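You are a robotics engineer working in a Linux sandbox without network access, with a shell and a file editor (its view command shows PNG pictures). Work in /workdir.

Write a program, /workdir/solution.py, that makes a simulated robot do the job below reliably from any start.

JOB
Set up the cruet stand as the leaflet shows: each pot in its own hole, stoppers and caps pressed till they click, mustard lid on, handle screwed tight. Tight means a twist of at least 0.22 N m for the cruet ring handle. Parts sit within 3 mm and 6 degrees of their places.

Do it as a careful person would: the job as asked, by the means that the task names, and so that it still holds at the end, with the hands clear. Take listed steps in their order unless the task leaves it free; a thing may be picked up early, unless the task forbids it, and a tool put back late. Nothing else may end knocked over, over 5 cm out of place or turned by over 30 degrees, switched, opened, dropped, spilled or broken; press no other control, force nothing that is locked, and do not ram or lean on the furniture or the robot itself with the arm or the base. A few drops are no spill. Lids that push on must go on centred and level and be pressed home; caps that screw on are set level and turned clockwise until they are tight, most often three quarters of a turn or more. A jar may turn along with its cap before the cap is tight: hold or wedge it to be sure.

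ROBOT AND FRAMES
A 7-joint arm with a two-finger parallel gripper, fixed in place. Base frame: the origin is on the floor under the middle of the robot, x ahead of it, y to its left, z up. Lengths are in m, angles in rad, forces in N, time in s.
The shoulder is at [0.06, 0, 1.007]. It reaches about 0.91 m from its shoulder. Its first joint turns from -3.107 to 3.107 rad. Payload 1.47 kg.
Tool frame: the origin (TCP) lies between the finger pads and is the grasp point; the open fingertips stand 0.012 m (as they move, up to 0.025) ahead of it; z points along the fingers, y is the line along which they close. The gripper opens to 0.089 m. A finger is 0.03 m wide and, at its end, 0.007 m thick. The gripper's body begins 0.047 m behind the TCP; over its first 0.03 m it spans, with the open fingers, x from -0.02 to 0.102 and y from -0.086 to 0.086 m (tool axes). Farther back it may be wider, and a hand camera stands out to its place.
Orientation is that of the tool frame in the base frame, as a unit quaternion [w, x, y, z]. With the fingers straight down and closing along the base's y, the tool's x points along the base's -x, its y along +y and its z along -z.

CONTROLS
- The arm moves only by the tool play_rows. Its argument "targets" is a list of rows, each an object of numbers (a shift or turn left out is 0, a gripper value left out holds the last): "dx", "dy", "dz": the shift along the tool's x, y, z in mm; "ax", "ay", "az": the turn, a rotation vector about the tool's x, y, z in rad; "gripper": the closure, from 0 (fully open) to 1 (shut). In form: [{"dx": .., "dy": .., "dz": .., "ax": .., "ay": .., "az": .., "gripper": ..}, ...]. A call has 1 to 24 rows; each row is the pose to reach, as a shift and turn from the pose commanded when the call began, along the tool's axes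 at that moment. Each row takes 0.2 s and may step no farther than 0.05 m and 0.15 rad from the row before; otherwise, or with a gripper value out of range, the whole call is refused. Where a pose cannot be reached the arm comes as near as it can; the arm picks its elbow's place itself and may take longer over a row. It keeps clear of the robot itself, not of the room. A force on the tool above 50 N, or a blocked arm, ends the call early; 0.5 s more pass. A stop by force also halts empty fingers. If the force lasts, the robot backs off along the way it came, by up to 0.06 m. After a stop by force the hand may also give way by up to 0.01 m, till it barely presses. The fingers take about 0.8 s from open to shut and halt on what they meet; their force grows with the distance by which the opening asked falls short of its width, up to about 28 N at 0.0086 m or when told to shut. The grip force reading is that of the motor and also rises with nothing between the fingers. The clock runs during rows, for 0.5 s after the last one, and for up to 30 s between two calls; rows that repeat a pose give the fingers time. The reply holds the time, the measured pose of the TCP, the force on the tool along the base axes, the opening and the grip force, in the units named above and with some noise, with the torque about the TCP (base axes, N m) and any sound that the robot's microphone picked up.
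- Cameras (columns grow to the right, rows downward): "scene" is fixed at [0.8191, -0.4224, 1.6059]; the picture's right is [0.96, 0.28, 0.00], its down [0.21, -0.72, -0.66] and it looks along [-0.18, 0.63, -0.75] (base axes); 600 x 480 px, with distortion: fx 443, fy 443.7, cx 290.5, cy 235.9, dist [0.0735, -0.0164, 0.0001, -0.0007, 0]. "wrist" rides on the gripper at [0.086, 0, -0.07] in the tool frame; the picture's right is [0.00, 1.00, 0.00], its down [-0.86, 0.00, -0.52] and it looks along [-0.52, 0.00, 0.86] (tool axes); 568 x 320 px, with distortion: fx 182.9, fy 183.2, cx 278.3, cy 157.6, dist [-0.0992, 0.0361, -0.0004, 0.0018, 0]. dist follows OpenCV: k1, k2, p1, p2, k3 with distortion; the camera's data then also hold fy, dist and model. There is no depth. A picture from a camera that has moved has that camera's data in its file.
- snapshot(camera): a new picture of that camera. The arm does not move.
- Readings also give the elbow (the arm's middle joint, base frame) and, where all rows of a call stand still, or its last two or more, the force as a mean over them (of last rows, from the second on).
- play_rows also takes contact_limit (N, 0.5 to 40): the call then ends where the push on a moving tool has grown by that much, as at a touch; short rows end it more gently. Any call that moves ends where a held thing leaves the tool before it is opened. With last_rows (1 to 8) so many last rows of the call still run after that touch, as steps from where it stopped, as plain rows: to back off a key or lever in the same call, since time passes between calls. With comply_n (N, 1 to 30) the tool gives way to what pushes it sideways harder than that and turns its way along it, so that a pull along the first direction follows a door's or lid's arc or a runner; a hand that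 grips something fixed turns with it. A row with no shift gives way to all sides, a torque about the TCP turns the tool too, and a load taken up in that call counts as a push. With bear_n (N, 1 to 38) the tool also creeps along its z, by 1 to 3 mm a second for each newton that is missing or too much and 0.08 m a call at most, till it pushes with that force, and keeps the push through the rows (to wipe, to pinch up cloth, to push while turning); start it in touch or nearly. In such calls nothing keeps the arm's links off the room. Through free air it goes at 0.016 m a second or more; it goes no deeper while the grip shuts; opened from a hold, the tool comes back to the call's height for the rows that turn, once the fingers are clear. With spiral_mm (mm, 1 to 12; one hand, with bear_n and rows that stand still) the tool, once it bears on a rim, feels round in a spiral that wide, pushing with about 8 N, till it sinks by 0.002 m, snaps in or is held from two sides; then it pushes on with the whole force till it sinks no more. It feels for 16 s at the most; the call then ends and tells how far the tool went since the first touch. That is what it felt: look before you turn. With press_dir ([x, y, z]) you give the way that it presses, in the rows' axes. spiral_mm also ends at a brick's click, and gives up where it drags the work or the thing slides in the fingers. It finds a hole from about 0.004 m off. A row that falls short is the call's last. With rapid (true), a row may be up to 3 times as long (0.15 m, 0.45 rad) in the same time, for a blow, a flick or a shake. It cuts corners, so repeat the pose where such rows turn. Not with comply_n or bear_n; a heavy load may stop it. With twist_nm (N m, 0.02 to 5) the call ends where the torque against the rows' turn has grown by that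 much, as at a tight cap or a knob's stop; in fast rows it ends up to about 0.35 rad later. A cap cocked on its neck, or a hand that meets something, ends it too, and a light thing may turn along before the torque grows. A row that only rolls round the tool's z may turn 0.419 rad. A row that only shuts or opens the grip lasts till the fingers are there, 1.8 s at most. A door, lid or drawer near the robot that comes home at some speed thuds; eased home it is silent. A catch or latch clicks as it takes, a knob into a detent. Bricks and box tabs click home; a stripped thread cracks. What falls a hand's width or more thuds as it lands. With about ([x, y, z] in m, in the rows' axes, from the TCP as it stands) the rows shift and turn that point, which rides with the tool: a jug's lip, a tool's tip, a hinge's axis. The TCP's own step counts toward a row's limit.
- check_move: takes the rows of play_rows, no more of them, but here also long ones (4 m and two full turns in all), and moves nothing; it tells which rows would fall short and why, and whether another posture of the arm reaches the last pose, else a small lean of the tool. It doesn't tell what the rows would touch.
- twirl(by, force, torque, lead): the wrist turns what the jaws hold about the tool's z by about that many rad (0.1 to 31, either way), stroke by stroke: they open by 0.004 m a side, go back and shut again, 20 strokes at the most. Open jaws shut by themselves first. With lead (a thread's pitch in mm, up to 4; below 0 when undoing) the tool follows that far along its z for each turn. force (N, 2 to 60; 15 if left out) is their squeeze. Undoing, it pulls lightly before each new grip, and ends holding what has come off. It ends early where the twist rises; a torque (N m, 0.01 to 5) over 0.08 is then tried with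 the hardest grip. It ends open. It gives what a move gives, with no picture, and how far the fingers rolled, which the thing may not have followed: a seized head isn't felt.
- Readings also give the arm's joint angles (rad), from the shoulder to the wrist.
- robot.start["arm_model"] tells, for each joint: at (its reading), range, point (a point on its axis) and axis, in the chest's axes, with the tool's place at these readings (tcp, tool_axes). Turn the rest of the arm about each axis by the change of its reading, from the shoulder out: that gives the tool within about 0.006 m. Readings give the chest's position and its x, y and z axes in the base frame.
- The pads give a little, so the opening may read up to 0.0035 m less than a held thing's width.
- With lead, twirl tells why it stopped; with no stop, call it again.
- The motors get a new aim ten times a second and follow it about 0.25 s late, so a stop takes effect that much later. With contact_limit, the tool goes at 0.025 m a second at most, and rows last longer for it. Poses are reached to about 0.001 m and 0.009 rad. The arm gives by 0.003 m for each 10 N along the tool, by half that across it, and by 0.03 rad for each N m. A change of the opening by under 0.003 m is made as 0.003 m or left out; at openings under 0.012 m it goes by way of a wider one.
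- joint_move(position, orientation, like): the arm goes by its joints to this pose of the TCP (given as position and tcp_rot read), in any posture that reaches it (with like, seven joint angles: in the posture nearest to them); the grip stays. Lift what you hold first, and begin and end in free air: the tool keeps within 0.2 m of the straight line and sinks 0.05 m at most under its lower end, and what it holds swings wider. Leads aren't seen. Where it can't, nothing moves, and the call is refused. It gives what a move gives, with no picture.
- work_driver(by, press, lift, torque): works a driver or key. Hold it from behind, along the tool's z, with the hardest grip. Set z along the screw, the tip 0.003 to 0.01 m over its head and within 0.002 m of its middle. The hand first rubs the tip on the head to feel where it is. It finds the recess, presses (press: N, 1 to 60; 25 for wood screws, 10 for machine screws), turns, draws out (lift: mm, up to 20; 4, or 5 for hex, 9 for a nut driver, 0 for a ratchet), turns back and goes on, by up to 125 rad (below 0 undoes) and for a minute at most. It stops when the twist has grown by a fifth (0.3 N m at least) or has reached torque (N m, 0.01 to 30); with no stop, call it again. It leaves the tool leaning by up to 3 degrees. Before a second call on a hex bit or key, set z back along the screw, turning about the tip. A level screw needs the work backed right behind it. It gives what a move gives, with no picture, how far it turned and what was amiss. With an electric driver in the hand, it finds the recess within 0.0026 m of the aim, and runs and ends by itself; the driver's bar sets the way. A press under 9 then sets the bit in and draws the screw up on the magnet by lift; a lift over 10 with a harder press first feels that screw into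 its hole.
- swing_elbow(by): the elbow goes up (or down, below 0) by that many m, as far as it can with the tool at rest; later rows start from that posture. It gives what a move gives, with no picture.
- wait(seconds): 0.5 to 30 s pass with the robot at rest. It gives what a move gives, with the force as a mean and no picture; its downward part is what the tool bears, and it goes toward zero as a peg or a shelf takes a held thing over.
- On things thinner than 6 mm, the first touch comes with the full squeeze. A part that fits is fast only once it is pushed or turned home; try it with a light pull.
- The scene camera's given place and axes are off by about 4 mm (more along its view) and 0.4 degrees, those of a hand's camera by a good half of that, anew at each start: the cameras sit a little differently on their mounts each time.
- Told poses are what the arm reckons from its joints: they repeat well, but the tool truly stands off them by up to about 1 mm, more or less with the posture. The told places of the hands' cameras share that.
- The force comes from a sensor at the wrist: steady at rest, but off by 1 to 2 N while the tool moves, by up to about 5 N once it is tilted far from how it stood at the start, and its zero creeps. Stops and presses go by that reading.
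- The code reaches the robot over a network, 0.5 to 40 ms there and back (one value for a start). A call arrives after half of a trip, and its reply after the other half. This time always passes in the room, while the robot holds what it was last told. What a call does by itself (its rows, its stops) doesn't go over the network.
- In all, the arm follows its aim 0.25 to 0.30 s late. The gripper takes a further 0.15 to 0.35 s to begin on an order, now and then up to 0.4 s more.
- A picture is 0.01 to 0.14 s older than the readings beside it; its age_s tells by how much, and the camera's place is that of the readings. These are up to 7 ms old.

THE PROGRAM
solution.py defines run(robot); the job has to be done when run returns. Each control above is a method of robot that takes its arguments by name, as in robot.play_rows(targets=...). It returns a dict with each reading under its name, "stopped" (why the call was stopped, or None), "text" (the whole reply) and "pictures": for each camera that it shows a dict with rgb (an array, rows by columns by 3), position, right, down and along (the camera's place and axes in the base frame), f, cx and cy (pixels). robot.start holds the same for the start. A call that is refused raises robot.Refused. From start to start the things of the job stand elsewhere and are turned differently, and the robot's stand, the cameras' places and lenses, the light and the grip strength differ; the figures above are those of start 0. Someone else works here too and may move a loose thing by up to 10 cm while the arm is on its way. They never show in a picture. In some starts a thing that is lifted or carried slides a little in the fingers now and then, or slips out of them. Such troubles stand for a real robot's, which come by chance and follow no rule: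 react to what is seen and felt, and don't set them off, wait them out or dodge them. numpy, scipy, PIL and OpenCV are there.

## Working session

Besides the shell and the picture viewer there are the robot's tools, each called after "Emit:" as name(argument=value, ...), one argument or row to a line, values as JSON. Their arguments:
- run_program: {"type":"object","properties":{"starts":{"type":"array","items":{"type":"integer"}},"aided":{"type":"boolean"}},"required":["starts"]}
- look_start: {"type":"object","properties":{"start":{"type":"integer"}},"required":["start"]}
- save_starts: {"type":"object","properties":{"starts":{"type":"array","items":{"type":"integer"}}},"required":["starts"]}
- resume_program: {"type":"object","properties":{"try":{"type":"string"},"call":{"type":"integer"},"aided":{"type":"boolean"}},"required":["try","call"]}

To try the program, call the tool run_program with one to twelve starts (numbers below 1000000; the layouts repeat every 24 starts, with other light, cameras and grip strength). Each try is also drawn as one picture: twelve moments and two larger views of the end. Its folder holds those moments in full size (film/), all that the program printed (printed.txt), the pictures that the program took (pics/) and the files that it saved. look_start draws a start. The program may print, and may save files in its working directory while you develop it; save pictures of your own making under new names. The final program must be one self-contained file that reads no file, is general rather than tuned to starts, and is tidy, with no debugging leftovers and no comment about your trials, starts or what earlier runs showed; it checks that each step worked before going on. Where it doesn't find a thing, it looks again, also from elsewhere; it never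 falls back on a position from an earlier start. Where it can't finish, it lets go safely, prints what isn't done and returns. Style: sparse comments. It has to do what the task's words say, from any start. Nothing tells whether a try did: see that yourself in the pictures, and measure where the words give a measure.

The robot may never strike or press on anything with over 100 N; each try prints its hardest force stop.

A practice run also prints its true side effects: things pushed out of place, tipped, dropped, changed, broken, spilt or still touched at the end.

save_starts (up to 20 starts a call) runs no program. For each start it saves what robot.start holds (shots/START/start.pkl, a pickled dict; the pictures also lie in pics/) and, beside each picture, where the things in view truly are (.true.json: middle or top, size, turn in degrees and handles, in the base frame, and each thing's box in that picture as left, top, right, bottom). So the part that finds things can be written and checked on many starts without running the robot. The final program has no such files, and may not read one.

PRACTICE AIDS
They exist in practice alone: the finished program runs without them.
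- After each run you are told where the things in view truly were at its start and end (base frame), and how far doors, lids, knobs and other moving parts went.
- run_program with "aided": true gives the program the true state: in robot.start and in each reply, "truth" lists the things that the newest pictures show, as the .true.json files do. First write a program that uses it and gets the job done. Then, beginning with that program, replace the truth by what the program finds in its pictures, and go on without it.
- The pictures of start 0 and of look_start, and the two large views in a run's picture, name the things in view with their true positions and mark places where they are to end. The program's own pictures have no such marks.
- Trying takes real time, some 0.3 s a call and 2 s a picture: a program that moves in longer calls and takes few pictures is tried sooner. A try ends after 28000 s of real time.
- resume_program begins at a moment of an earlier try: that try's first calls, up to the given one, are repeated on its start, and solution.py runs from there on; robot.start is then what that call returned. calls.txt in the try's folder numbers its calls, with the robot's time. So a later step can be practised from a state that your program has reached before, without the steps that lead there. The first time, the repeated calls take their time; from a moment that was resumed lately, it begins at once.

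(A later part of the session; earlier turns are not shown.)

```bash
cd /workdir/dev; cat p6_eyes.py
```

```text
from p5_fit import *  # DEV


# ---------------------------------------------------------------- keeping track of the things

PARTS = ('sleeve', 'mustard', 'pepper', 'salt', 'lid', 'cap', 'cap', 'vinegar', 'oil', 'stopper', 'stopper', 'handle')
# Stations of a sweep over the table: bearing from the shoulder, reach, the camera's heading against the bearing, tilt.
SWEEP = ((85, 0.53, -90, -10), (55, 0.53, -90, -10), (25, 0.53, -90, -10), (-20, 0.53, 90, -10), (10, 0.53, 90, -10),
         (40, 0.53, 90, -10), (40, 0.5, -20, 15), (0, 0.5, 20, 15))


class Eyes:
    """Keeps the things' poses up to date from the wrist camera."""

    def __init__(self, arm):
        self.arm, self.things, self.segment, self.mount = arm, arm.things, Segmenter(), np.eye(4)
        self.camera = inv(arm.T) @ camera_pose(arm.robot.start['pictures']['wrist'])

    def others(self, thing):
        return [other for other in self.things if other is not thing and other is not self.arm.held]

    def named(self, kind):
        return [thing for thing in self.things if thing.kind == kind]

    @property
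    def stand(self):
        """The part of the stand that is best seen."""
        return next(thing for kind in ('gallery', 'foot') for thing in self.named(kind) if thing.placed)

    def look(self):
        picture, held = self.arm.robot.snapshot(camera='wrist')['pictures']['wrist'], self.arm.held
        tool = camera_pose(picture) @ inv(self.camera)
        view = View(picture, self.segment(picture['rgb'][:ROWS]), tool, self.arm.width, self.mount)
        if held:
            self.check_hold(view)
            view.carried = [Thing(held.kind, tool @ self.arm.hold)]
        log_view(self, picture, view)  # DEV
        return view

    def glance(self, point, distance, earlier=(), about=None):
        """Looks at the point from a free place, and from another side than the earlier views did."""
        yaw, tilt, right, down, far = grid(np.arange(16) * 22.5 * DEG, np.array([-20, 0, 20, 40]) * DEG,
                                           [-0.45, 0, 0.45], [-0.3, -0.05], [1, 1.25, 1.6])
        R, ray = tool_rot(yaw, tilt), unit(np.c_[right, down, np.ones_like(far)])
        T = frame(R, point - (R @ apply(self.camera, ray * distance * far[:, None])[..., None])[..., 0])
        back = unit((T @ self.camera)[:, :3, 3] - point)
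        cost = 2.5 * (far - 1) + 0.6 * np.abs(right) + 0.4 * np.abs(tilt) + np.abs(angle_between(back, UP) - 0.6)
        cost += 2 * hidden(point, back, distance * far, self.others(about))
        for view in earlier:
            cost += 4 * short_of(angle_between(back, view.T[:3, 3] - point), 50 * DEG) ** 2
            cost += 0.3 * R[:, :, 0] @ view.tool[:3, 0]
        q, reached = self.arm.chain.postures(T)
        cost += 0.35 * np.abs(q - self.arm.q)[:, :6].max(1) + 0.08 * np.abs(q - self.arm.q)[:, 6]
        cost[~reached | (self.arm.gaps(q, self.arm.body())[0] < 0.025)] = np.inf
        for i in np.argsort(cost)[:8]:
            if np.isfinite(cost[i]) and self.arm.route(q[i]):
                self.arm.travel(T[i], q[i])
                return self.look()
        raise Trouble('there is no place to look from')

    def glances(self, point, distance, count, about=None):
        views = []
        for _ in range(count):
            views.append(self.glance(point, distance, views, about))
        return views

    def sweep(self, turn=0.0):
        views = []
        for bearing, reach, facing, tilt in SWEEP:
            bearing = (bearing + turn) * DEG
            place = self.arm.chain.shoulder * [1, 1, 0] + reach * level(bearing) + UP * (TABLE + 0.38)
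            self.arm.travel(frame(tool_rot(bearing + facing * DEG, tilt * DEG), place))
            views.append(self.look())
        return views

    def survey(self):
        """Finds everything, and how the camera really sits on the hand."""
        self.arm.floor = TABLE + KINDS['leaflet'].height
        self.arm.nudge(UP * max(0.0, TABLE + 0.35 - self.arm.T[2, 3]))
        views = []
        for turn in (0, 12, -12):
            views += self.sweep(turn)
            found = self.take_stock(views)
            if {'foot', 'leaflet', 'gallery'} <= {thing.kind for thing in found}:
                break
        else:
            raise Trouble('the foot, the gallery and the leaflet are not all to be found')
        self.things[:], self.arm.floor = found, TABLE
        log_things(self, 'survey')  # DEV
        foot = self.named('foot')[0]
        foot.placed = True
        close = self.examine(foot, 4)
        for scales in ((6, 4, 3, 2), (2, 1.5, 1.2, 1.2)):
            fit([Edges(foot, close, self.others(foot), FLAT)], scales, self.mount)
        log('mount', self.mount[:3, 3] / MM, rotvec(self.mount[:3, :3]) / MM)  # DEV
        for thing in self.things:
            if thing is not foot:
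                refine(thing, views + close, self.others(thing), most=60)
        log_things(self, 'calibrated')  # DEV

    def take_stock(self, views):
        found, centre = [], self.arm.chain.shoulder + 0.48 * level(25 * DEG)
        low, high = Votes(views, centre, 0.6, 0.12), Votes(views, centre, 0.7, 0.27)
        for kind in ('foot', 'leaflet', 'gallery'):
            found += self.find(kind, high if kind == 'leaflet' else low, found)
        boards = [[identify(kind, T, views, found)[:2] for kind in BOARDS] for T in low.spots('rack', 2)]
        if len(boards) == 2:
            pairs = (boards[0][0], boards[1][1]), (boards[0][1], boards[1][0])
            found += [board for board, _ in max(pairs, key=lambda pair: pair[0][1] + pair[1][1])]
        for kind in PARTS:
            found += self.find(kind, low, found)
        return found

    @staticmethod
    def find(kind, votes, others, lift=None, enough=0.25):
        """The best thing of that kind in the votes' views that is not among the others, in a list."""
        spots = votes.spots(kind, 2 + 2 * (kind in PARTS), 0.016 * (kind == 'gallery') if lift is None else lift)
        twins = [other.middle for other in others if other.kind == kind]
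        found = [identify(kind, T, votes.views, others)[:2] for T in spots]
        log('  find', kind, [(np.round(t.middle, 3), round(a, 2)) for t, a in found])  # DEV
        found = [(thing, agreement) for thing, agreement in found if agreement > enough
                 and all(norm(thing.middle - twin) > 1.7 * KINDS[kind].radius for twin in twins)]
        return [max(found, key=lambda pair: pair[1])[0]] if found else []

    def search(self, kind, point, others, lift=None):
        """Looks for a thing round the point, then all over the table."""
        found = self.find(kind, Votes(self.glances(point, 0.3, 3), point, 0.25, 0.17), others, lift, 0.35)
        for turn in (6, -15):
            centre = self.arm.chain.shoulder + 0.48 * level(25 * DEG)
            found = found or self.find(kind, Votes(self.sweep(turn), centre, 0.6, 0.17), others, lift)
        if not found:
            raise Trouble(f'the {kind} is nowhere to be seen')
        return found[0]

    def seek(self, thing):
        """Finds a thing again that is not where it was."""
        log('SEEK', thing.kind)  # DEV
        if thing is not self.stand:
            thing.T = self.search(thing.kind, thing.middle, self.others(thing)).T
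            return
        loose = [other for other in self.others(thing) if not other.placed]
        T = self.search(thing.kind, thing.middle, loose, thing.T[2, 3] - TABLE).T
        turns = T @ turn_z(np.array([0, np.pi]))
        T = turns[(turns[:, :3, 0] @ thing.T[:3, 0]).argmax()] if thing.kind == 'gallery' else T
        self.move_stand(frame(rot(UP * heading(T[:3, 0])), [*T[:2, 3], thing.T[2, 3]]))

    def move_stand(self, T):
        change = T @ inv(self.stand.T)
        for thing in self.things:
            if thing.placed:
                thing.T = change @ thing.T

    def follow_stand(self, views):
        """Fits the stand anew; tells whether it is about where it was."""
        stand, others = self.stand, self.others(self.stand)
        now = refine(Thing(stand.kind, stand.T), views, others, FLAT, (8, 5, 3, 2, 1.5, 1.2, 1.2))
        agreement = Patch(now, views[-1:], others).agreement(now)
        shift = norm(now.skin(20) - stand.skin(20)).max()
        log('  stand %s %.2f shift %.1f' % (stand.kind, agreement, shift / MM))  # DEV
        if agreement > 0.6:
            self.move_stand(now.T)
        return agreement > 0.6 and shift < 5 * MM

    def examine_stand(self, count=2):
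        for _ in range(4):
            views = self.glances(self.stand.middle, 0.24, count, self.stand)
            if self.follow_stand(views):
                return views
            self.seek(self.stand)
        raise Trouble('the stand cannot be made out')

    def examine(self, thing, count=2, seat=None):
        """Fixes a thing's pose from close by, and gives the views; looks for it if it is not there."""
        views, tried, missed, bound = [], [], 0, KINDS[thing.kind].bound
        for _ in range(count + 9):
            view = self.glance(thing.middle, 0.125 + bound, tried[-4:], thing)
            tried.append(view)
            if presence(view, thing, self.others(thing))[1] < (0.6 if bound > 0.1 else 0.2):
                missed += 1
                if missed % 2 == 0:
                    self.seek(thing)
                    views = []
                continue
            views.append(view)
            if len(views) < 2:
                continue
            found, agreement, lead = identify(thing.kind, thing.T, views, self.others(thing), seat)
            shared, either = Patch(found, views, self.others(thing)).overlaps(found).T
            each, thing.T = shared / (either + 3), found.T
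            log('  examine %s %.2f lead %.2f' % (thing.kind, agreement, lead), each.round(2), log_error(thing))  # DEV
            if each.min() < 0.6 * each.max() or agreement < 0.45:
                del views[each.argmin()]
            elif len(views) >= count and (lead > 0.04 or len(views) >= 4):
                return views
        raise Trouble(f'the {thing.kind} cannot be made out')

    def notice(self, views, subject):
        """Updates the neighbours from the views; tells whether all of them are still there."""
        gone = []
        for thing in self.others(subject):
            if thing.label in ('board', 'leaflet') or thing.placed and thing is not self.stand:
                continue
            near = [view for view in views if norm(thing.middle - view.T[:3, 3]) < 0.38]
            seen = [(view, *presence(view, thing, self.others(thing))) for view in near]
            seen = [(view, share) for view, visible, share in seen if visible > (0.25 if thing.placed else 0.7)]
            if seen and max(share for _, share in seen) < (0.5 if thing.placed else 0.12):
                gone.append(thing)
            elif len(seen) > 1 and thing.kind in PARTS and norm(thing.middle - subject.middle) < 0.16:
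                found, agreement, _ = identify(thing.kind, thing.T, [view for view, _ in seen], self.others(thing))
                if agreement > 0.5:
                    thing.T = found.T
        for thing in gone:
            self.seek(thing)
        return not gone

    def confirm(self, thing, views):
        """Looks once more before the fingers go round the thing."""
        view, others = self.look(), self.others(thing)
        if presence(view, thing, others)[0] < 0.4:
            return
        now = refine(Thing(thing.kind, thing.T), [view], others, LEVEL * [1, 1, 1, 1, 1, 0.01], (8, 5, 3, 2, 1.5))
        agreement = Patch(now, [view], others).agreement(now)
        log('  confirm %.2f shift %.1f' % (agreement, norm(now.middle - thing.middle) / MM))  # DEV
        if norm(now.middle - thing.middle) > 3.5 * MM or agreement < 0.35:
            raise Trouble(f'the {thing.kind} is not where it was')
        refine(thing, views + [view], others, LEVEL if abs(thing.axis[2]) > 0.9999 else FREE)
        log('  confirmed', log_error(thing))  # DEV

    def check_hold(self, view):
        """Corrects the pose of the held part in the fingers, where it may have slid down."""
        arm, (_, closing, ahead) = self.arm, view.tool[:3, :3].T
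        down = unit(closing * closing[2] - UP + 1e-3 * ahead)
        axes, taken = np.c_[np.cross(closing, down), closing, down], Thing(arm.held.kind, view.tool @ arm.taken)
        firm = refine(Thing(taken.kind, taken.T), [view], [], np.array([3e-4, 1e-4, 3e-4, 0.002, 0.01, 0.002]), axes=axes)
        slid = refine(Thing(taken.kind, taken.T), [view], [], np.array([1e-4, 1e-4, 0.004, 0.002, 0.004, 0.002]),
                      (10, 6, 4, 3, 2, 1.5), axes=axes)
        agreement = Patch(firm, [view], [], 45).agreement
        log_hold(self, view, firm, slid, (agreement(firm), agreement(slid)))  # DEV
        if 3 * MM < norm(slid.middle - taken.middle) < 0.012 and agreement(slid) > max(agreement(taken) + 0.03, 0.65):
            arm.hold = arm.taken = inv(view.tool) @ slid.T
        elif norm(firm.middle - taken.middle) < 2 * MM and agreement(firm) > 0.65:
            arm.hold = inv(view.tool) @ firm.T
        arm.held.T = arm.T @ arm.hold
```

```bash
cd /workdir/dev; cat p7_plan.py
```

```text
from p6_eyes import *  # DEV


# ---------------------------------------------------------------- choosing grips

QUARTERS = (0, 90, 180, 270)
# Where a part may be gripped: half its width there, the heights from and to (mm), and the turns about its axis.
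BANDS = {
    'sleeve': [(14, 0, 28, (0,))], 'mustard': [(20, 3, 54, (0,))], 'cap': [(17, 0, 13, (0,))],
    'salt': [(16.5, 2, 56, (0,))], 'pepper': [(16.5, 2, 56, (0,))],
    'oil': [(23.5, 3, 68, (0,))], 'vinegar': [(23.5, 3, 68, (0,))],
    'lid': [(7.8, 19, 25, (0,)), (20, 6, 9, (0,))], 'stopper': [(11.8, 11, 23.5, (0,))],
    'handle': [(5.8, 32, 70, (70, 90, 110, 250, 270, 290)), (4, 108, 123, (0, 180))],
    'gallery': [(13, 6, 30, QUARTERS)], 'foot': [(6, 22, 77, QUARTERS)],
}
# The tilts at which a part can be let go on the table, besides upright.
RESTS = {'gallery': (), 'handle': (97,), 'lid': (130,), 'stopper': (90, 105)}
TURNS = turn_z(np.arange(24) * 15 * DEG)
HOVER = 0.06
GAP = 1.5 * MM


@dataclass
class Grips:
    holds: np.ndarray  # the part's pose in the tool frame
    cost: np.ndarray
    width: float


@dataclass
class Way:
    """How the hand gets to a part, or away from it."""
    T: np.ndarray
    hold: np.ndarray
    width: float
    opening: float
    away: np.ndarray
    q: np.ndarray

    @property
    def pose(self):
        return self.T @ self.hold


def own_gap(kind, holds, balls):
    return KINDS[kind].shape(apply(inv(holds), balls[:, :3])) - balls[:, 3]


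@cache
def grips_on(kind, band):
    """Grips with the part's axis between the pads, at any lean and place on them."""
    half, low, high = np.multiply(band[:3], MM)
    tip, inset = tip_depth(2 * half), min(0.008, (high - low) / 2)
    lean, turn, height, x, depth = grid(np.arange(-170, 181, 10) * DEG, np.multiply(band[3], DEG),
                                        np.linspace(low + inset, high - inset, 1 + int((high - low) / 0.018)),
                                        np.arange(-12, 13, 6) * MM, np.array([2.5, 4.5, 7, 10, 13, 18]) * MM)
    R = rot(np.outer(np.pi - lean, [0, 1, 0])) @ rot(np.outer(turn, UP))
    holds = frame(R, np.c_[x, 0 * x, tip - depth] - R[:, :, 2] * height[:, None])
    heights = np.linspace(low, high, 30)
    line = apply(holds, np.outer(heights, UP))
    inside = np.minimum(0.015 - np.abs(line[..., 0]), 0.019 - np.abs(line[..., 2] - tip + 0.019))
    touching = inside > MM
    chord = touching.mean(1) * (high - low)
    lever = np.abs(touching @ heights / np.maximum(touching.sum(1), 1) - KINDS[kind].height / 2)
    cost = 1.5 * short_of(chord, min(high - low, 0.026)) + 4 * short_of(inside.max(1), 0.012) ** 2 + lever / 0.06
    hand = hand_balls(2 * half)
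    gaps = own_gap(kind, holds, hand)
    good = (chord > min(0.45 * (high - low), 0.01)) & (gaps > np.where(hand[:, 3] > 0, GAP, -0.4 * MM)).all(1)
    return Grips(holds[good], cost[good], 2 * half)


def alike(kind, T):
    """The poses in which the part looks the same."""
    poses = T @ TURNS if kind in TURNED else T[None]
    return np.concatenate([poses, about_middle(kind, poses, FLIP)]) if kind == 'sleeve' else poses


class Stance:
    """The ways to have the hand on a part in one of some poses; each is checked only when it comes into question."""

    def __init__(self, arm, part, grips, poses, rise=0.05, care=1.0, gap=GAP):
        self.chain, self.kind, self.grips, self.poses, self.rise, self.gap = arm.chain, part.kind, grips, poses, rise, gap
        others = [thing for thing in arm.things if thing is not part]
        self.fixed = [thing for thing in others if thing.label in ('board', 'foot', 'gallery')]
        self.loose = [thing for thing in others if thing not in self.fixed]
        T = poses[None, :, :3].astype(np.float32) @ inv(grips.holds)[:, None].astype(np.float32)
        tilt, stretch = angle_between(T[..., 2], -UP), norm(T[..., 3] - 0.272 * T[..., 2] - self.chain.shoulder)
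        hand = hand_balls(grips.width + 0.009)
        hand = hand[(hand[:, 3] > 0.015) | (hand[:, 2] == hand[:, 2].max())].astype(np.float32)
        possible = (tilt < 100 * DEG) & (stretch < 0.725)
        up = T[possible][:, 2]
        possible[possible] = up[:, 3] + (up[:, :3] @ hand[:, :3].T - hand[:, 3]).min(1) > TABLE + gap
        cost = care * (tilt / (50 * DEG)) ** 2 + 0.5 * np.maximum(-T[..., 2, 0], 0) + 8 * np.maximum(stretch - 0.66, 0)
        self.cost = np.where(possible, cost + 0.6, np.inf)
        self.unchecked, self.ways = possible, {}

    def tightness(self, T, balls, shifts):
        """A cost for how closely the balls pass things when the tool is shifted so."""
        balls = moved(T, balls)[:, None] + as_balls(shifts)[..., None, :]
        fixed = clearance(balls, self.fixed, 0.006).min(1)
        loose = clearance(balls, self.loose, 0.012, 0).min(1)
        return np.where(np.minimum(fixed, loose) > self.gap, short_of(fixed, 0.005) + 3 * short_of(loose, 0.012) ** 2, np.inf)

    def check(self, rows, cols):
        expected, width = self.cost[rows, cols] - 0.6, self.grips.width
        self.unchecked[rows, cols], self.cost[rows, cols] = False, np.inf
        holds = self.grips.holds[rows]
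        T = self.poses[cols] @ inv(holds)
        ok = np.isfinite(self.tightness(T, hand_balls(width + 0.009), np.zeros((1, 3))))
        if not ok.any():
            return
        q, reached = self.chain.postures(T[ok])
        reached &= self.chain.inverse(shifted(T[ok], UP * self.rise), q, 6)[1]
        reached &= clearance(self.chain.balls(q)[0], self.fixed + self.loose) > 0.01
        ok[ok] = reached
        if not ok.any():
            return
        rows, cols, expected, holds, T, q = rows[ok], cols[ok], expected[ok], holds[ok], T[ok], q[reached]
        carrying = self.tightness(T, hand_balls(width), np.outer(np.linspace(0, self.rise, 6), UP))
        closing, need = T[:, :3, 1], np.minimum(own_gap(self.kind, holds, hand_balls(width)).min(1) + 3 * MM, GAP)
        for away in (unit(UP - closing * closing[:, 2:]), -T[:, :3, 2]):
            shifts = away[:, None] * np.array([0, 0.15, 0.35, 0.65, 1])[:, None] * HOVER
            reached = self.chain.inverse(shifted(T, away * HOVER), q, 6)[1]
            for opening in (min(width + 0.02, OPEN), width + 0.009):
                hand = hand_balls(opening)
                gap = own_gap(self.kind, inv(shifted(T[:, None], shifts)) @ self.poses[cols, None], hand).min((1, 2))
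                cost = expected + np.maximum(carrying, self.tightness(T, hand, shifts)) + short_of(gap, 0.008)
                for i in np.flatnonzero(reached & (gap > need) & (cost < self.cost[rows, cols] - 1e-3)):
                    self.cost[rows[i], cols[i]] = cost[i]
                    self.ways[rows[i], cols[i]] = Way(T[i], holds[i], width, opening, away[i], q[i])


def cheapest(*stances, most=np.inf):
    """The cost of the best grip that serves all the stances, and its way for each; no ways if there is none."""
    while True:
        total = stances[0].grips.cost + sum(stance.cost.min(1) for stance in stances)
        row = total.argmin()
        if not total[row] < most:
            return np.inf, []
        unsure = [stance for stance in stances if stance.unchecked[row, stance.cost[row].argmin()]]
        if not unsure:
            return total[row], [stance.ways[row, stance.cost[row].argmin()] for stance in stances]
        stance = unsure[0]
        rows, cols = np.nonzero(stance.unchecked & (total < most)[:, None])
        first = np.argsort(total[rows] + stance.cost[rows, cols] - stance.cost.min(1)[rows])[:80]
        stance.check(rows[first], cols[first])


def free_spots(things, part, shoulder):
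    """Flat places for the part between the things on the table, the best first."""
    cell, size = 0.01, 300
    corner = shoulder[:2] - cell * size / 2
    height, within = np.full((size, size), TABLE), np.zeros((size, size), np.uint8)
    others = [thing for thing in things if thing is not part]
    for thing in others:
        skin = apply(thing.T, KINDS[thing.kind].skin)
        np.maximum.at(height, tuple(((skin[:, :2] - corner) / cell).astype(int).clip(0, size - 1).T), skin[:, 2])
    cv2.fillConvexPoly(within, cv2.convexHull(cv2.findNonZero(np.uint8(height > TABLE + 0.004))), 1)
    room = ndimage.distance_transform_edt(height < TABLE + 0.011) * cell - KINDS[part.kind].bound
    span = 2 * int(np.ceil(KINDS[part.kind].bound / cell)) + 1
    flat = ndimage.maximum_filter(height, span) - ndimage.minimum_filter(height, span) < 0.003
    points = np.dstack([corner + cell * (np.moveaxis(np.indices((size, size)), 0, -1) + 0.5), height])
    inland = ndimage.distance_transform_edt(within) * cell
    score = np.minimum(room, 0.08) + np.minimum(inland, 0.07) - 0.25 * np.abs(norm((points - shoulder)[..., :2]) - 0.52)
    score -= 0.05 * norm(points - part.middle)
    score[~flat | (room < 0.015) | (inland < 0.03)] = -np.inf
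    spots = []
    while len(spots) < 5 and np.isfinite(score.max()):
        spots.append(points[np.unravel_index(score.argmax(), score.shape)])
        score[norm(points - spots[-1]) < 0.05] = -np.inf
    return spots


def rests(kind, spot, shoulder, tilts=None):
    """For each way that the part can rest on the spot, the poses that amount to it."""
    inward = heading(shoulder - spot)
    for tilt in (0, *RESTS.get(kind, (90,))) if tilts is None else tilts:
        for turn in (0,) if tilt in (0, 180) else (0, 60, -60, 120, -120, 180):
            R = rot(UP * (inward + (turn + 90) * DEG)) @ rot([tilt * DEG, 0, 0])
            origin = -R[:, 2] * KINDS[kind].height / 2 * [1, 1, 0] - UP * (KINDS[kind].skin @ R[2]).min()
            T = frame(R, spot + origin)
            if tilt in (0, 180):
                yield T @ TURNS
            else:
                yield T @ turn_z(np.array([0, np.pi])) if kind == 'handle' else alike(kind, T)


class Planner:
    """Finds how to take a part to its seat: at once, or by way of a spot where it is taken anew."""

    def __init__(self, arm):
        self.arm = arm

    def stances(self, part, poses, *demands):
        return [Stance(self.arm, part, grips_on(part.kind, band), poses, *demands) for band in BANDS[part.kind]]

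    @staticmethod
    def leg(picks, places, most):
        options = [(cheapest(*pair, most=most - 2 * i), 2 * i) for i, pair in enumerate(zip(picks, places))]
        return min(((cost + extra, ways) for (cost, ways), extra in options), key=lambda option: option[0])

    def rests(self, part, tilts=None):
        for spot in free_spots(self.arm.things, part, self.arm.chain.shoulder):
            yield list(rests(part.kind, spot, self.arm.chain.shoulder, tilts))

    def plan(self, part, seats, rise, care):
        """The way to pick the part and the poses to take it to, if there is any."""
        picks, places = self.stances(part, alike(part.kind, part.T)), self.stances(part, seats, rise, care, 2 * GAP)
        cost, ways = self.leg(picks, places, 14)
        best = (cost, ways[0], seats) if ways else (20, None, None)
        aside = None
        for options in self.rests(part) if cost > 6 else ():
            for drop, poses in itertools.product((0, 5 * MM), options):
                first, ways = self.leg(picks, self.stances(part, shifted(poses, UP * drop)), best[0] - 3 - drop / 0.002)
                if ways:
                    aside = aside or (ways[0], poses)
                    again = self.stances(part, alike(part.kind, shifted(ways[1].pose, -UP * drop)))
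                    first += 1 + drop / 0.002
                    total = first + self.leg(again, places, best[0] - first)[0]
                    best = (total, ways[0], poses) if total < best[0] else best
            if best[1]:
                break
        log('  plan %s direct %.1f best %.1f' % (part.kind, cost, best[0]), 'staged' if best[2] is not seats else '')  # DEV
        return best[1:] if best[1] else aside or self.aside(part)

    def aside(self, part):
        """The same to get the part to any free spot; none if it cannot be gripped."""
        picks = self.stances(part, alike(part.kind, part.T))
        for options in itertools.chain(self.rests(part), self.rests(part, (180,))):
            for poses in options:
                ways = self.leg(picks, self.stances(part, poses), 14)[1]
                if ways:
                    return ways[0], poses
        return None

    def placing(self, poses, drops, rise=0.05, care=1.0):
        """The way to put the held part in one of the poses, or to let it go just over them, if there is one."""
        grips = Grips(self.arm.hold[None], np.zeros(1), self.arm.width + MM)
        for drop in drops:
            ways = cheapest(Stance(self.arm, self.arm.held, grips, shifted(poses, UP * drop), rise, care, GAP / 2))[1]
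            if ways:
                return ways[0]
        return None
```

```bash
cd /workdir/dev; cat p8_job.py; cat devlog.py; cat brief.sh seated.sh
```

```text
from p7_plan import *  # DEV


# ---------------------------------------------------------------- the job

@dataclass
class Step:
    kind: str
    host: str
    seat: tuple  # in mm on the host
    entry: float  # how far above the seat the part may first touch
    press: float = 0.0  # how far above the seat it may stay till it is pressed or screwed down
    part: Thing = None
    tight: bool = False

    def __str__(self):
        return f'the {self.kind} on the {self.host}'


def leaflet_steps():
    def pots(*kinds):
        return [Step(kind, 'gallery', (*SEATS[kind][:2], -28), 0.034) for kind in kinds]

    return [Step('sleeve', 'foot', (0, 0, 22), 0.076), Step('gallery', 'foot', (0, 0, 50), 0.048),
            *pots('mustard', 'pepper', 'salt'), Step('lid', 'mustard', (0, 0, 47), 0.007, 0.002),
            *[Step('cap', host, (0, 0, 56), 0.008, 0.006) for host in ('pepper', 'salt')], *pots('vinegar', 'oil'),
            *[Step('stopper', host, (0, 0, 103), 0.011, 0.004) for host in ('vinegar', 'oil')],
            Step('handle', 'gallery', (0, 0, 30), 0.018, 0.006)]


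MISHAPS = (Trouble, ValueError, IndexError)  # the last two come of pictures that show too little to fit
TIGHT = 0.42  # N m, well above what is asked and well below what the thread bears
FARTHEST = 0.678  # from the shoulder, where the hand can still stand upright over the ring


def fingertip_grips(kind):
    """Poses with the shut fingertips just over the part's top."""
    lean = np.arange(-30, 31, 10) * DEG
    R = rot(np.outer(np.pi - lean, [0, 1, 0]))
    touch = np.c_[-0.015 * np.sign(lean), 0 * lean, np.full(len(lean), tip_depth(0))]
    return Grips(frame(R, touch - R[:, :, 2] * (KINDS[kind].height + 0.006)), np.abs(lean), 0.0)


class Job:
    def __init__(self, robot):
        self.things, self.steps = [], leaflet_steps()
        self.arm = Arm(robot, self.things)
        self.eyes, self.planner = Eyes(self.arm), Planner(self.arm)

    def run(self):
        self.persist(self.eyes.survey, 3)
        for _ in range(3):
            for step in self.left():
                log('=========', step)  # DEV
                self.persist(lambda: self.complete(step), 8)
            self.persist(self.inspect, 3)
            if not self.left():
                return self.withdraw()
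        raise Trouble('the parts do not stay on the stand')

    def left(self):
        return [step for step in self.steps if not (step.part and step.part.placed)]

    def inspect(self):
        """Looks the whole stand over; a part that is missing has to be put on again."""
        views = self.eyes.examine_stand(3)
        for step in self.steps:
            seen = [presence(view, step.part, self.eyes.others(step.part)) for view in views]
            log('  inspect', step.kind, np.round(seen, 2).tolist())  # DEV
            if max((share for visible, share in seen if visible > 0.3), default=1) < 0.25:
                step.part.placed = step.tight = False

    def persist(self, action, attempts):
        for left in reversed(range(attempts)):
            try:
                return action()
            except MISHAPS as trouble:
                log('TROUBLE', trouble, log_trace(trouble))  # DEV
                self.get_clear()
                if not left:
                    raise

    def get_clear(self):
        """Lets go of whatever is not being carried, and lifts the hand."""
        with contextlib.suppress(Trouble):
            if not self.arm.held and self.arm.squeezing:
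                self.arm.grip(self.arm.width + 0.012)
            if self.arm.T[2, 3] < TABLE + 0.25:
                self.arm.nudge(UP * 0.05, contact_limit=15)

    def withdraw(self):
        if self.arm.held:
            self.set_down()
        self.eyes.glance(self.eyes.stand.middle, 0.42)

    def host(self, step):
        return self.eyes.named(step.host)[0]

    def seat(self, step):
        return self.host(step).T @ frame(p=np.multiply(step.seat, MM))

    def seats(self, step):
        return self.seat(step)[None] if step.kind == 'gallery' else self.seat(step) @ TURNS

    def choose(self, step):
        loose = [thing for thing in self.eyes.named(step.kind) if not thing.placed]
        if not loose:
            loose = [self.eyes.search(step.kind, self.eyes.stand.middle, self.things)]
            self.things += loose
        return loose[0]

    def complete(self, step):
        """Works on the step till a look shows that it is done."""
        part = step.part = step.part or self.choose(step)
        for _ in range(7):
            if self.arm.held:
                self.set_down()
            self.bring_in_reach()
            views = self.eyes.examine(part, seat=self.seat(step)[:3, 3])
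            if not self.eyes.notice(views, part):
                continue
            if norm(part.T[:3, 3] - self.seat(step)[:3, 3]) < 0.03 and not self.eyes.follow_stand(views):
                self.eyes.examine_stand()
                continue
            off, tilt = part.T[:3, 3] - self.seat(step)[:3, 3], angle_between(part.axis, UP)
            tilt = min(tilt, np.pi - tilt) if part.kind == 'sleeve' else tilt
            off += (part.middle - UP * KINDS[part.kind].height / 2 - part.T[:3, 3]) * (part.kind == 'sleeve')
            log('  off seat', off / MM, 'tilt %.0f' % (tilt / DEG))  # DEV
            home = norm(off * [0.7, 0.7, 1]) < 3 * MM and tilt < 6 * DEG
            if home and (step.tight or not step.press):
                part.T, part.placed = standing(part, 1, self.seat(step)[2, 3]).T, True
                log_things(self.eyes, 'done')  # DEV
                return
            if step.press and norm(off[:2]) < 4 * MM and off[2] < step.press + 3 * MM and tilt < 15 * DEG:
                step.tight = self.screw(part) if part.kind == 'handle' else self.press(step)
            elif self.in_the_way(step):
                self.move_aside(self.in_the_way(step)[0])
            else:
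                self.move(step, views)
        raise Trouble(f'{step} does not stay in place')

    def loose(self, step):
        return [thing for thing in self.things if thing.kind in PARTS and not thing.placed and thing is not step.part]

    def in_the_way(self, step):
        path = np.vstack([Thing(step.kind, shifted(self.seat(step), UP * height)).skin(600)
                          for height in np.linspace(0, step.entry + 0.02, 6)])
        return [thing for thing in self.loose(step) if thing.distance(path).min() < 3 * MM]

    def move_aside(self, thing):
        views = self.eyes.examine(thing)
        plan = self.planner.aside(thing)
        if not plan:
            raise Trouble(f'the {thing.kind} cannot be taken out of the way')
        self.pick(thing, plan[0], views)
        self.set_down(plan[1])

    def move(self, step, views):
        part, seats, step.tight = step.part, self.seats(step), False
        plan = self.planner.plan(part, seats, step.entry + 0.04, 2 if step.press else 1)
        if not plan:
            near = [thing for thing in self.loose(step) if thing.distance(part.middle) < 0.07]
            if not near:
                raise Trouble(f'the {part.kind} cannot be gripped where it is')
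            return self.move_aside(min(near, key=lambda thing: thing.distance(part.middle)))
        self.pick(part, plan[0], views)
        if plan[1] is seats:
            self.insert(step)
        else:
            self.set_down(plan[1])

    def hover(self, way):
        arm = self.arm
        if way.opening < arm.width:
            arm.grip(way.opening)
        T = shifted(way.T, way.away * HOVER)
        arm.travel(T, arm.chain.inverse(T[None], way.q)[0][0])
        if way.opening > arm.width + 2 * MM:
            arm.grip(way.opening)

    def grasp(self, part, way, views):
        arm, before = self.arm, part.T
        log_way('grasp', way)  # DEV
        self.hover(way)
        self.eyes.confirm(part, views)
        part.T = part.T @ inv(before) @ way.pose
        T = part.T @ inv(way.hold)
        try:
            arm.line(shifted(T, way.away * 0.6 * HOVER))
            arm.line(shifted(T, way.away * 2 * MM), 0.005, contact_limit=5)
            if norm((arm.T - T)[:3, 3]) > 5 * MM:
                raise Trouble(f'the hand met something at the {part.kind}')
            arm.reach(T, contact_limit=5)
            arm.grip(0)
            if abs(arm.width + MM - way.width) > 3.5 * MM:
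                raise Trouble(f'the fingers missed the {part.kind}')
        except Trouble:
            arm.grip(way.opening)
            arm.line(shifted(T, way.away * HOVER))
            raise

    def pick(self, part, way, views):
        arm = self.arm
        self.grasp(part, way, views)
        hold = inv(arm.T) @ part.T
        hold[:3, :3] = swing(hold[:3, 2], hold[:3, 2] * [1, 0, 1]) @ hold[:3, :3]
        hold[1, 3] = 0
        if part.kind == 'gallery':
            hold[:3, :3] = swing(way.hold[:3, 2], hold[:3, 2]) @ way.hold[:3, :3]
        arm.held, arm.hold, arm.taken = part, hold, hold
        log_held(self.eyes)  # DEV
        arm.nudge(UP * 0.05, step=0.012)
        self.eyes.look()

    def carry(self, way, rise):
        T = shifted(way.T, UP * rise)
        self.arm.travel(T, self.arm.chain.inverse(T[None], way.q)[0][0])

    def release(self, way):
        arm = self.arm
        arm.held = None
        arm.grip(way.opening)
        arm.nudge(way.away * HOVER, step=0.012)

    def set_down(self, poses=None):
        """Puts the held part on the table, in one of the poses if it can be."""
        arm, part = self.arm, self.arm.held
        spots = [*self.planner.rests(part), *self.planner.rests(part, (180,))]
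        options = [] if poses is None else [(poses, np.array([0, 2, 4, 6, 9]) * MM)]
        options += [(poses, [drop * MM]) for drop in (0, 3, 7, 15) for spot in spots for poses in spot]
        way = next(filter(None, itertools.starmap(self.planner.placing, options)), None)
        if not way:
            raise Trouble(f'there is no place to put the {part.kind} down')
        log_way('set down', way)  # DEV
        self.carry(way, 0.05)
        arm.reach(shifted(way.T, UP * 0.012), 2 * MM)
        arm.line(shifted(way.T, -UP * MM), 0.002, contact_limit=3)
        self.release(way)

    def aim(self, step, way, views):
        """The tool's pose with the part in its seat, by a new look at both; none if they are not as planned."""
        views.append(self.eyes.look())
        host = self.host(step)
        if not self.eyes.follow_stand(views):
            self.arm.nudge(UP * 0.04)
            self.eyes.examine_stand()
            return None
        if host.kind in TURNED:
            before = host.T  # DEV
            refine(host, views, self.eyes.others(host), SNUG)
            log('  host moved', (host.T - before)[:3, 3] / MM, log_error(host))  # DEV
        seat = self.seat(step)
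        T = (seat if step.kind == 'gallery' else frame(way.pose[:3, :3], seat[:3, 3])) @ inv(self.arm.hold)
        change = norm((T - way.T)[:3, 3] * [1, 1, 0.5]) + 0.05 * norm(rotvec((inv(way.T) @ T)[:3, :3]))
        return T if change < 5 * MM else None

    def insert(self, step):
        arm = self.arm
        for _ in range(4):
            way = self.planner.placing(self.seats(step), (0, 2.5 * MM), step.entry + 0.04, 2 if step.press else 1)
            if not way:
                break
            log_way('insert', way)  # DEV
            self.carry(way, step.entry + 0.04)
            views = []
            for above in (0.008, 0.003):
                T = self.aim(step, way, views)
                if T is None:
                    break
                arm.reach(shifted(T, UP * (step.entry + above)), 0.5 * MM, contact_limit=6)
            else:
                if self.lower(step, T):
                    return self.release(way)
                arm.line(shifted(T, UP * (step.entry + 0.04)), 0.01)
        raise Trouble(f'{step} does not go in')

    def lower(self, step, T):
        """Lowers the held part into its seat, feeling for the way if it stops short."""
        arm = self.arm
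        log_held(self.eyes)  # DEV
        zero = arm.force
        for force, feel in ((5, False), (10, False), (5, True), (5, True)):
            if feel:
                arm.call('play_rows', targets=[{}] * 3, bear_n=8, spiral_mm=4, press_dir=(-UP @ arm.T[:3, :3]).tolist())
            arm.ease(zero)
            arm.nudge(UP * (T[2, 3] - arm.T[2, 3] - 2 * MM), step=0.003, contact_limit=force, comply_n=2.5)
            left = arm.T[2, 3] - T[2, 3]
            log('  lowered', force, feel, 'left', (arm.T - T)[:3, 3] / MM, arm.force - zero)  # DEV
            if left < (step.press + 1.5 * MM if step.press else 6 * MM):
                break
        else:
            return False
        if step.kind == 'lid':
            step.tight = arm.push(15, zero, max(left, 0) + 3 * MM) or arm.T[2, 3] < T[2, 3] + 1.5 * MM
        elif step.kind in ('cap', 'stopper'):
            step.tight = arm.push(30, zero, max(left, 0) + 3 * MM)
        arm.ease(zero)
        return True

    def press(self, step):
        """Presses the part home with the shut fingertips."""
        arm, part = self.arm, step.part
        top = standing(part, 1, part.middle[2] - KINDS[part.kind].height / 2)
        ways = cheapest(Stance(arm, part, fingertip_grips(part.kind), top.T @ TURNS, 0.02))[1]
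        if not ways:
            raise Trouble(f'{step} cannot be reached to press it')
        log_way('press', ways[0])  # DEV
        arm.grip(0)
        self.carry(ways[0], 0.03)
        self.eyes.confirm(part, [])
        arm.reach(ways[0].T)
        zero = arm.force
        arm.nudge(-UP * 0.012, step=0.002, contact_limit=4)
        arm.push(45, zero, step.press + 3 * MM)
        arm.ease(zero)
        arm.nudge(UP * 0.04)
        return True

    def screw(self, handle):
        """Turns the ring, half a turn at a time, till it is tight."""
        arm = self.arm
        T = frame(tool_rot(heading(handle.T[:3, 0])), handle.at(0.11))
        (q,), _ = arm.chain.postures(T[None])
        windows = np.array([0, -0.6, 0.6, -1.2, 1.2])[:, None] + np.linspace(-np.pi / 2, np.pi / 2, 13)
        postures = np.c_[np.tile(q[:6], (windows.size, 1)), windows.ravel()]
        links, tools = arm.chain.balls(postures)
        gaps = clearance(np.concatenate([moved(tools, hand_balls(0.075)), links], 1), self.eyes.others(handle), 0.015)
        first, *_, last = windows[gaps.reshape(windows.shape).min(1).argmax()]
        q[6] = first + (q[6] - first) % np.pi
        T = arm.chain.forward(q[None])[0][0]
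        self.grasp(handle, Way(T, inv(T) @ handle.T, 2 * RING_WIRE, 0.04, UP, q), [])
        zero, turned, gently, firm = arm.twist(), 0.0, 0, 0
        while firm < 2 and turned < 14 * np.pi:
            if arm.q[6] > last + (0.4 if gently else -0.1):
                arm.grip(0.075)
                arm.roll(-np.pi, 0.39)
                arm.grip(0)
            before = arm.q[6]
            if gently:
                arm.roll(0.04, 0.02)
                twist = arm.twist() - zero
                firm, gently = firm + (twist > TIGHT), gently - (twist < 0.12)
                log('  twist %.2f' % twist)  # DEV
            elif arm.roll(last - before, 0.2, twist_nm=0.15)['stopped']:
                gently = 8
            turned += arm.q[6] - before
        log('  turned %.2f' % (turned / 2 / np.pi))  # DEV
        arm.grip(0.04)
        arm.nudge(UP * 0.05)
        return firm >= 2

    def bring_in_reach(self):
        """Slides the stand nearer if the ring could not be turned where it stands."""
        arm, stand = self.arm, self.eyes.stand
        if norm((stand.middle - arm.chain.shoulder)[:2]) < FARTHEST:
            return
        views = self.eyes.examine_stand()
        foot, loose = self.eyes.named('foot')[0], [thing for thing in self.things if not thing.placed]
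        length, way = grid(np.arange(0.005, 0.13, 0.005), np.arange(-60, 61, 15) * DEG)
        shifts = length[:, None] * level(heading(arm.chain.shoulder - stand.middle) + way)
        shifts = shifts[norm((stand.middle + shifts - arm.chain.shoulder)[:, :2]) < FARTHEST - 0.008][:40]
        path = foot.skin(1500) + shifts[:, None, None] * np.array([0.4, 0.7, 1])[:, None, None]
        gaps = clearance(as_balls(path), loose, 0.006, 0).min(1)
        ways = cheapest(self.planner.stances(stand, stand.T[None], 0.01)[0])[1]
        if not len(shifts) or gaps.max() < MM or not ways:
            return
        self.grasp(stand, ways[0], views)
        before = arm.T
        arm.nudge(shifts[gaps.argmax()], step=0.005, contact_limit=25)
        self.eyes.move_stand(shifted(stand.T, (arm.T - before)[:3, 3] * [1, 1, 0]))
        self.release(ways[0])
        self.eyes.examine_stand()


def run(robot):
    job = Job(robot)
    dev_start(job)  # DEV
    try:
        job.run()
        print('The cruet stand is set up.')
    except MISHAPS as trouble:
        with contextlib.suppress(*MISHAPS):
            job.withdraw()
        print(f'Stopped because {trouble}. Not done: {", ".join(map(str, job.left())) or "the last check"}.')
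    finally:  # DEV
        dev_end(job)  # DEV
import os,sys,time,pickle,numpy as np
np.set_printoptions(precision=3,suppress=True,linewidth=220)
_f=None
NAMES={'cruet stand foot':'foot','cruet spacer sleeve':'sleeve','cruet gallery plate':'gallery','stoneware oil cruet':'oil','stoneware vinegar cruet':'vinegar','china salt pot':'salt','china pepper pot':'pepper','stoneware mustard pot':'mustard','mustard pot lid':'lid','cruet stopper':'stopper','shaker cap':'cap','cruet ring handle':'handle','cruet gallery board':'rails','cruet pot board':'rack','cruet stand leaflet':'leaflet'}
class _D: truth=[]; seen={}; shots=[]; job=None; calls=0; bad=0
class Abort(BaseException): pass
LIMITS=[12,1900]
def log(*a):
    global _f
    if _f is None: _f=open('log.txt','a',buffering=1) if '/runs/' in os.getcwd() else sys.stdout
    print(*a,file=_f)
    if a and isinstance(a[0],str) and a[0] in('TROUBLE','SEEK'):
        _D.bad+=1
        if _D.bad>LIMITS[0]: raise Abort('too many troubles')
def log_reply(name,args,r):
    _D.calls+=1
    extra=[l[:110] for l in r['text'].split('\n') if not l.startswith(('clock','position','tcp_rot','ft_force','moment','gripper_w','grasp_f','joint','elbow','chest','mean'))]
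    a={k:v for k,v in args.items() if k not in('targets','position','orientation','like','press_dir')}
    if 'targets' in args: a['n']=len(args['targets']); a['to']=[round(v,3 if k[0] in 'ag' else 1) for k,v in args['targets'][-1].items()]
    if 'like' in args:
        d=np.abs(np.array(args['like'])-r['joint angles']).max()
        if d>0.1: a['offlike']=round(d,2)
    log('    .',_D.calls,r['clock'],name,a,r['position'],r['ft_force'],r['gripper_width'],*extra)
    if r['clock']>LIMITS[1]: raise Abort('too long')
def dev_weights():
    return pickle.load(open('/workdir/nets/current.pkl','rb'))
def dev_start(job):
    _D.job=job; robot=job.arm.robot
    class Tap:
        start=robot.start; Refused=robot.Refused
        def __getattr__(s,n): return getattr(robot,n)
        def snapshot(s,**k):
            r=robot.snapshot(**k); _D.truth=r.get('truth') or []; _D.calls+=1; new={}
            for t in _D.truth:
                if t['name'] in NAMES: new.setdefault(NAMES[t['name']],[]).append(t)
            for k,v in new.items(): _D.seen[k]=v if len(v)==2 or k not in('cap','stopper') else v+[t for t in _D.seen.get(k,[]) if np.abs(np.subtract(t['centre'],v[0]['centre'])).max()>.015][:1]
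            return r
    job.arm.robot=Tap()
def log_view(eyes,picture,view):
    a=eyes.arm
    _D.shots.append(dict(picture,T=view.tool,q=a.q,width=a.width,truth=_D.truth,call=_D.calls,mount=eyes.mount.copy(),held=a.held and a.held.kind,hold=a.hold,things=[(t.kind,t.T,t.placed) for t in eyes.things if t is not a.held]))
    log('    . %d picture #%d'%(_D.calls,len(_D.shots)-1))
    if len(_D.shots)%25==0: dev_save()
def dev_save():
    if '/runs/' in os.getcwd(): pickle.dump(_D.shots,open('shots.pkl','wb'))
def dev_end(job): dev_save(); log('END, cpu %.0f'%time.process_time())
def log_error(th):
    c=_D.seen.get(th.kind)
    if not c: return ''
    m=th.middle-(th.T[:3,1]*.001 if th.kind=='gallery' else 0)
    t=min(c,key=lambda t:np.abs(m-t['centre']).max()); tilt=np.degrees(np.arccos(np.clip(th.axis[2],-1,1)))
    s='ERR %s tilt %.0f/%d'%(np.round((m-t['centre'])*1e3,1),tilt,t['tilt'])
    if th.kind in('foot','gallery','rack','rails','leaflet'): s+=' yaw %.1f'%((np.degrees(np.arctan2(th.T[1,0],th.T[0,0]))-t['yaw']+180)%360-180)
    return s
def log_things(eyes,tag):
    if tag=='done': return
    for t in eyes.things: log('  ',tag,t.kind,t.middle,log_error(t))
def _lean(h): return np.degrees(np.arctan2(h[0,2],-h[2,2]))
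def log_way(tag,w): log('  %s lean %.0f tilt %.0f hold %s opening %.0f away %s j7 %.1f'%(tag,_lean(w.hold),np.degrees(np.arccos(min(1,-w.T[2,2]))),w.hold[:3,3]*1e3,w.opening*1e3,w.away.round(1),w.q[6]))
def log_held(eyes): log('  hold',eyes.arm.hold[:3,3]*1e3,'lean %.1f'%_lean(eyes.arm.hold))
def log_hold(eyes,view,firm,slid,ag):
    I=np.linalg.inv(view.tool); now=type(firm)(firm.kind,view.tool@eyes.arm.hold); d=lambda t:'%s %.1f'%(((t.middle-now.middle)@view.tool[:3,:3]*1e3).round(1),_lean(I@t.T)-_lean(eyes.arm.hold))
    log('  in hand firm %.2f'%ag[0],d(firm),'slid %.2f'%ag[1],d(slid),'prior',log_error(now))
def log_trace(e):
    import traceback
    return 'BUG '+traceback.format_exc() if isinstance(e,(ValueError,IndexError)) else ''
#!/bin/bash
# one line per step: brief.sh RUN...
for r in "$@"; do echo "### $r"; grep 'TROUBLE\|SEEK\|REFUSED\|====\|plan \|lowered [0-9]* True\|lowered 10\|turned\|press lean\|truth moved\|heard: [^s]' /workdir/runs/$r/log.txt | sed 's/.*heard/heard/; s/lowered \([0-9]*\) \(.\).* left/L\1\2/; s/plan [a-z]* direct/p/; s/press lean.*/press/; s/\] \[.*/]/' | grep -v '^ *p \([0-3]\).* best \1' | cut -c1-70 | awk '/=====/{printf " %s:",$3;next}{gsub(/  +/," ");printf " |%s",$0}' | cut -c1-${W:-900}; echo; done
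for r in "$@"; do grep -v '^    \.' ../runs/$r/log.txt | awk -v r=$r '/lowered|press lean|turned/{f=1} /examine/{e=$0;n++} /off seat/{if(f){sub(/  examine /,"",e); sub(/\[[0-9. ]*\] /,"",e); print substr(r,10),n,e,$0}; f=0;n=0}' | sed 's/  */ /g'; done
```

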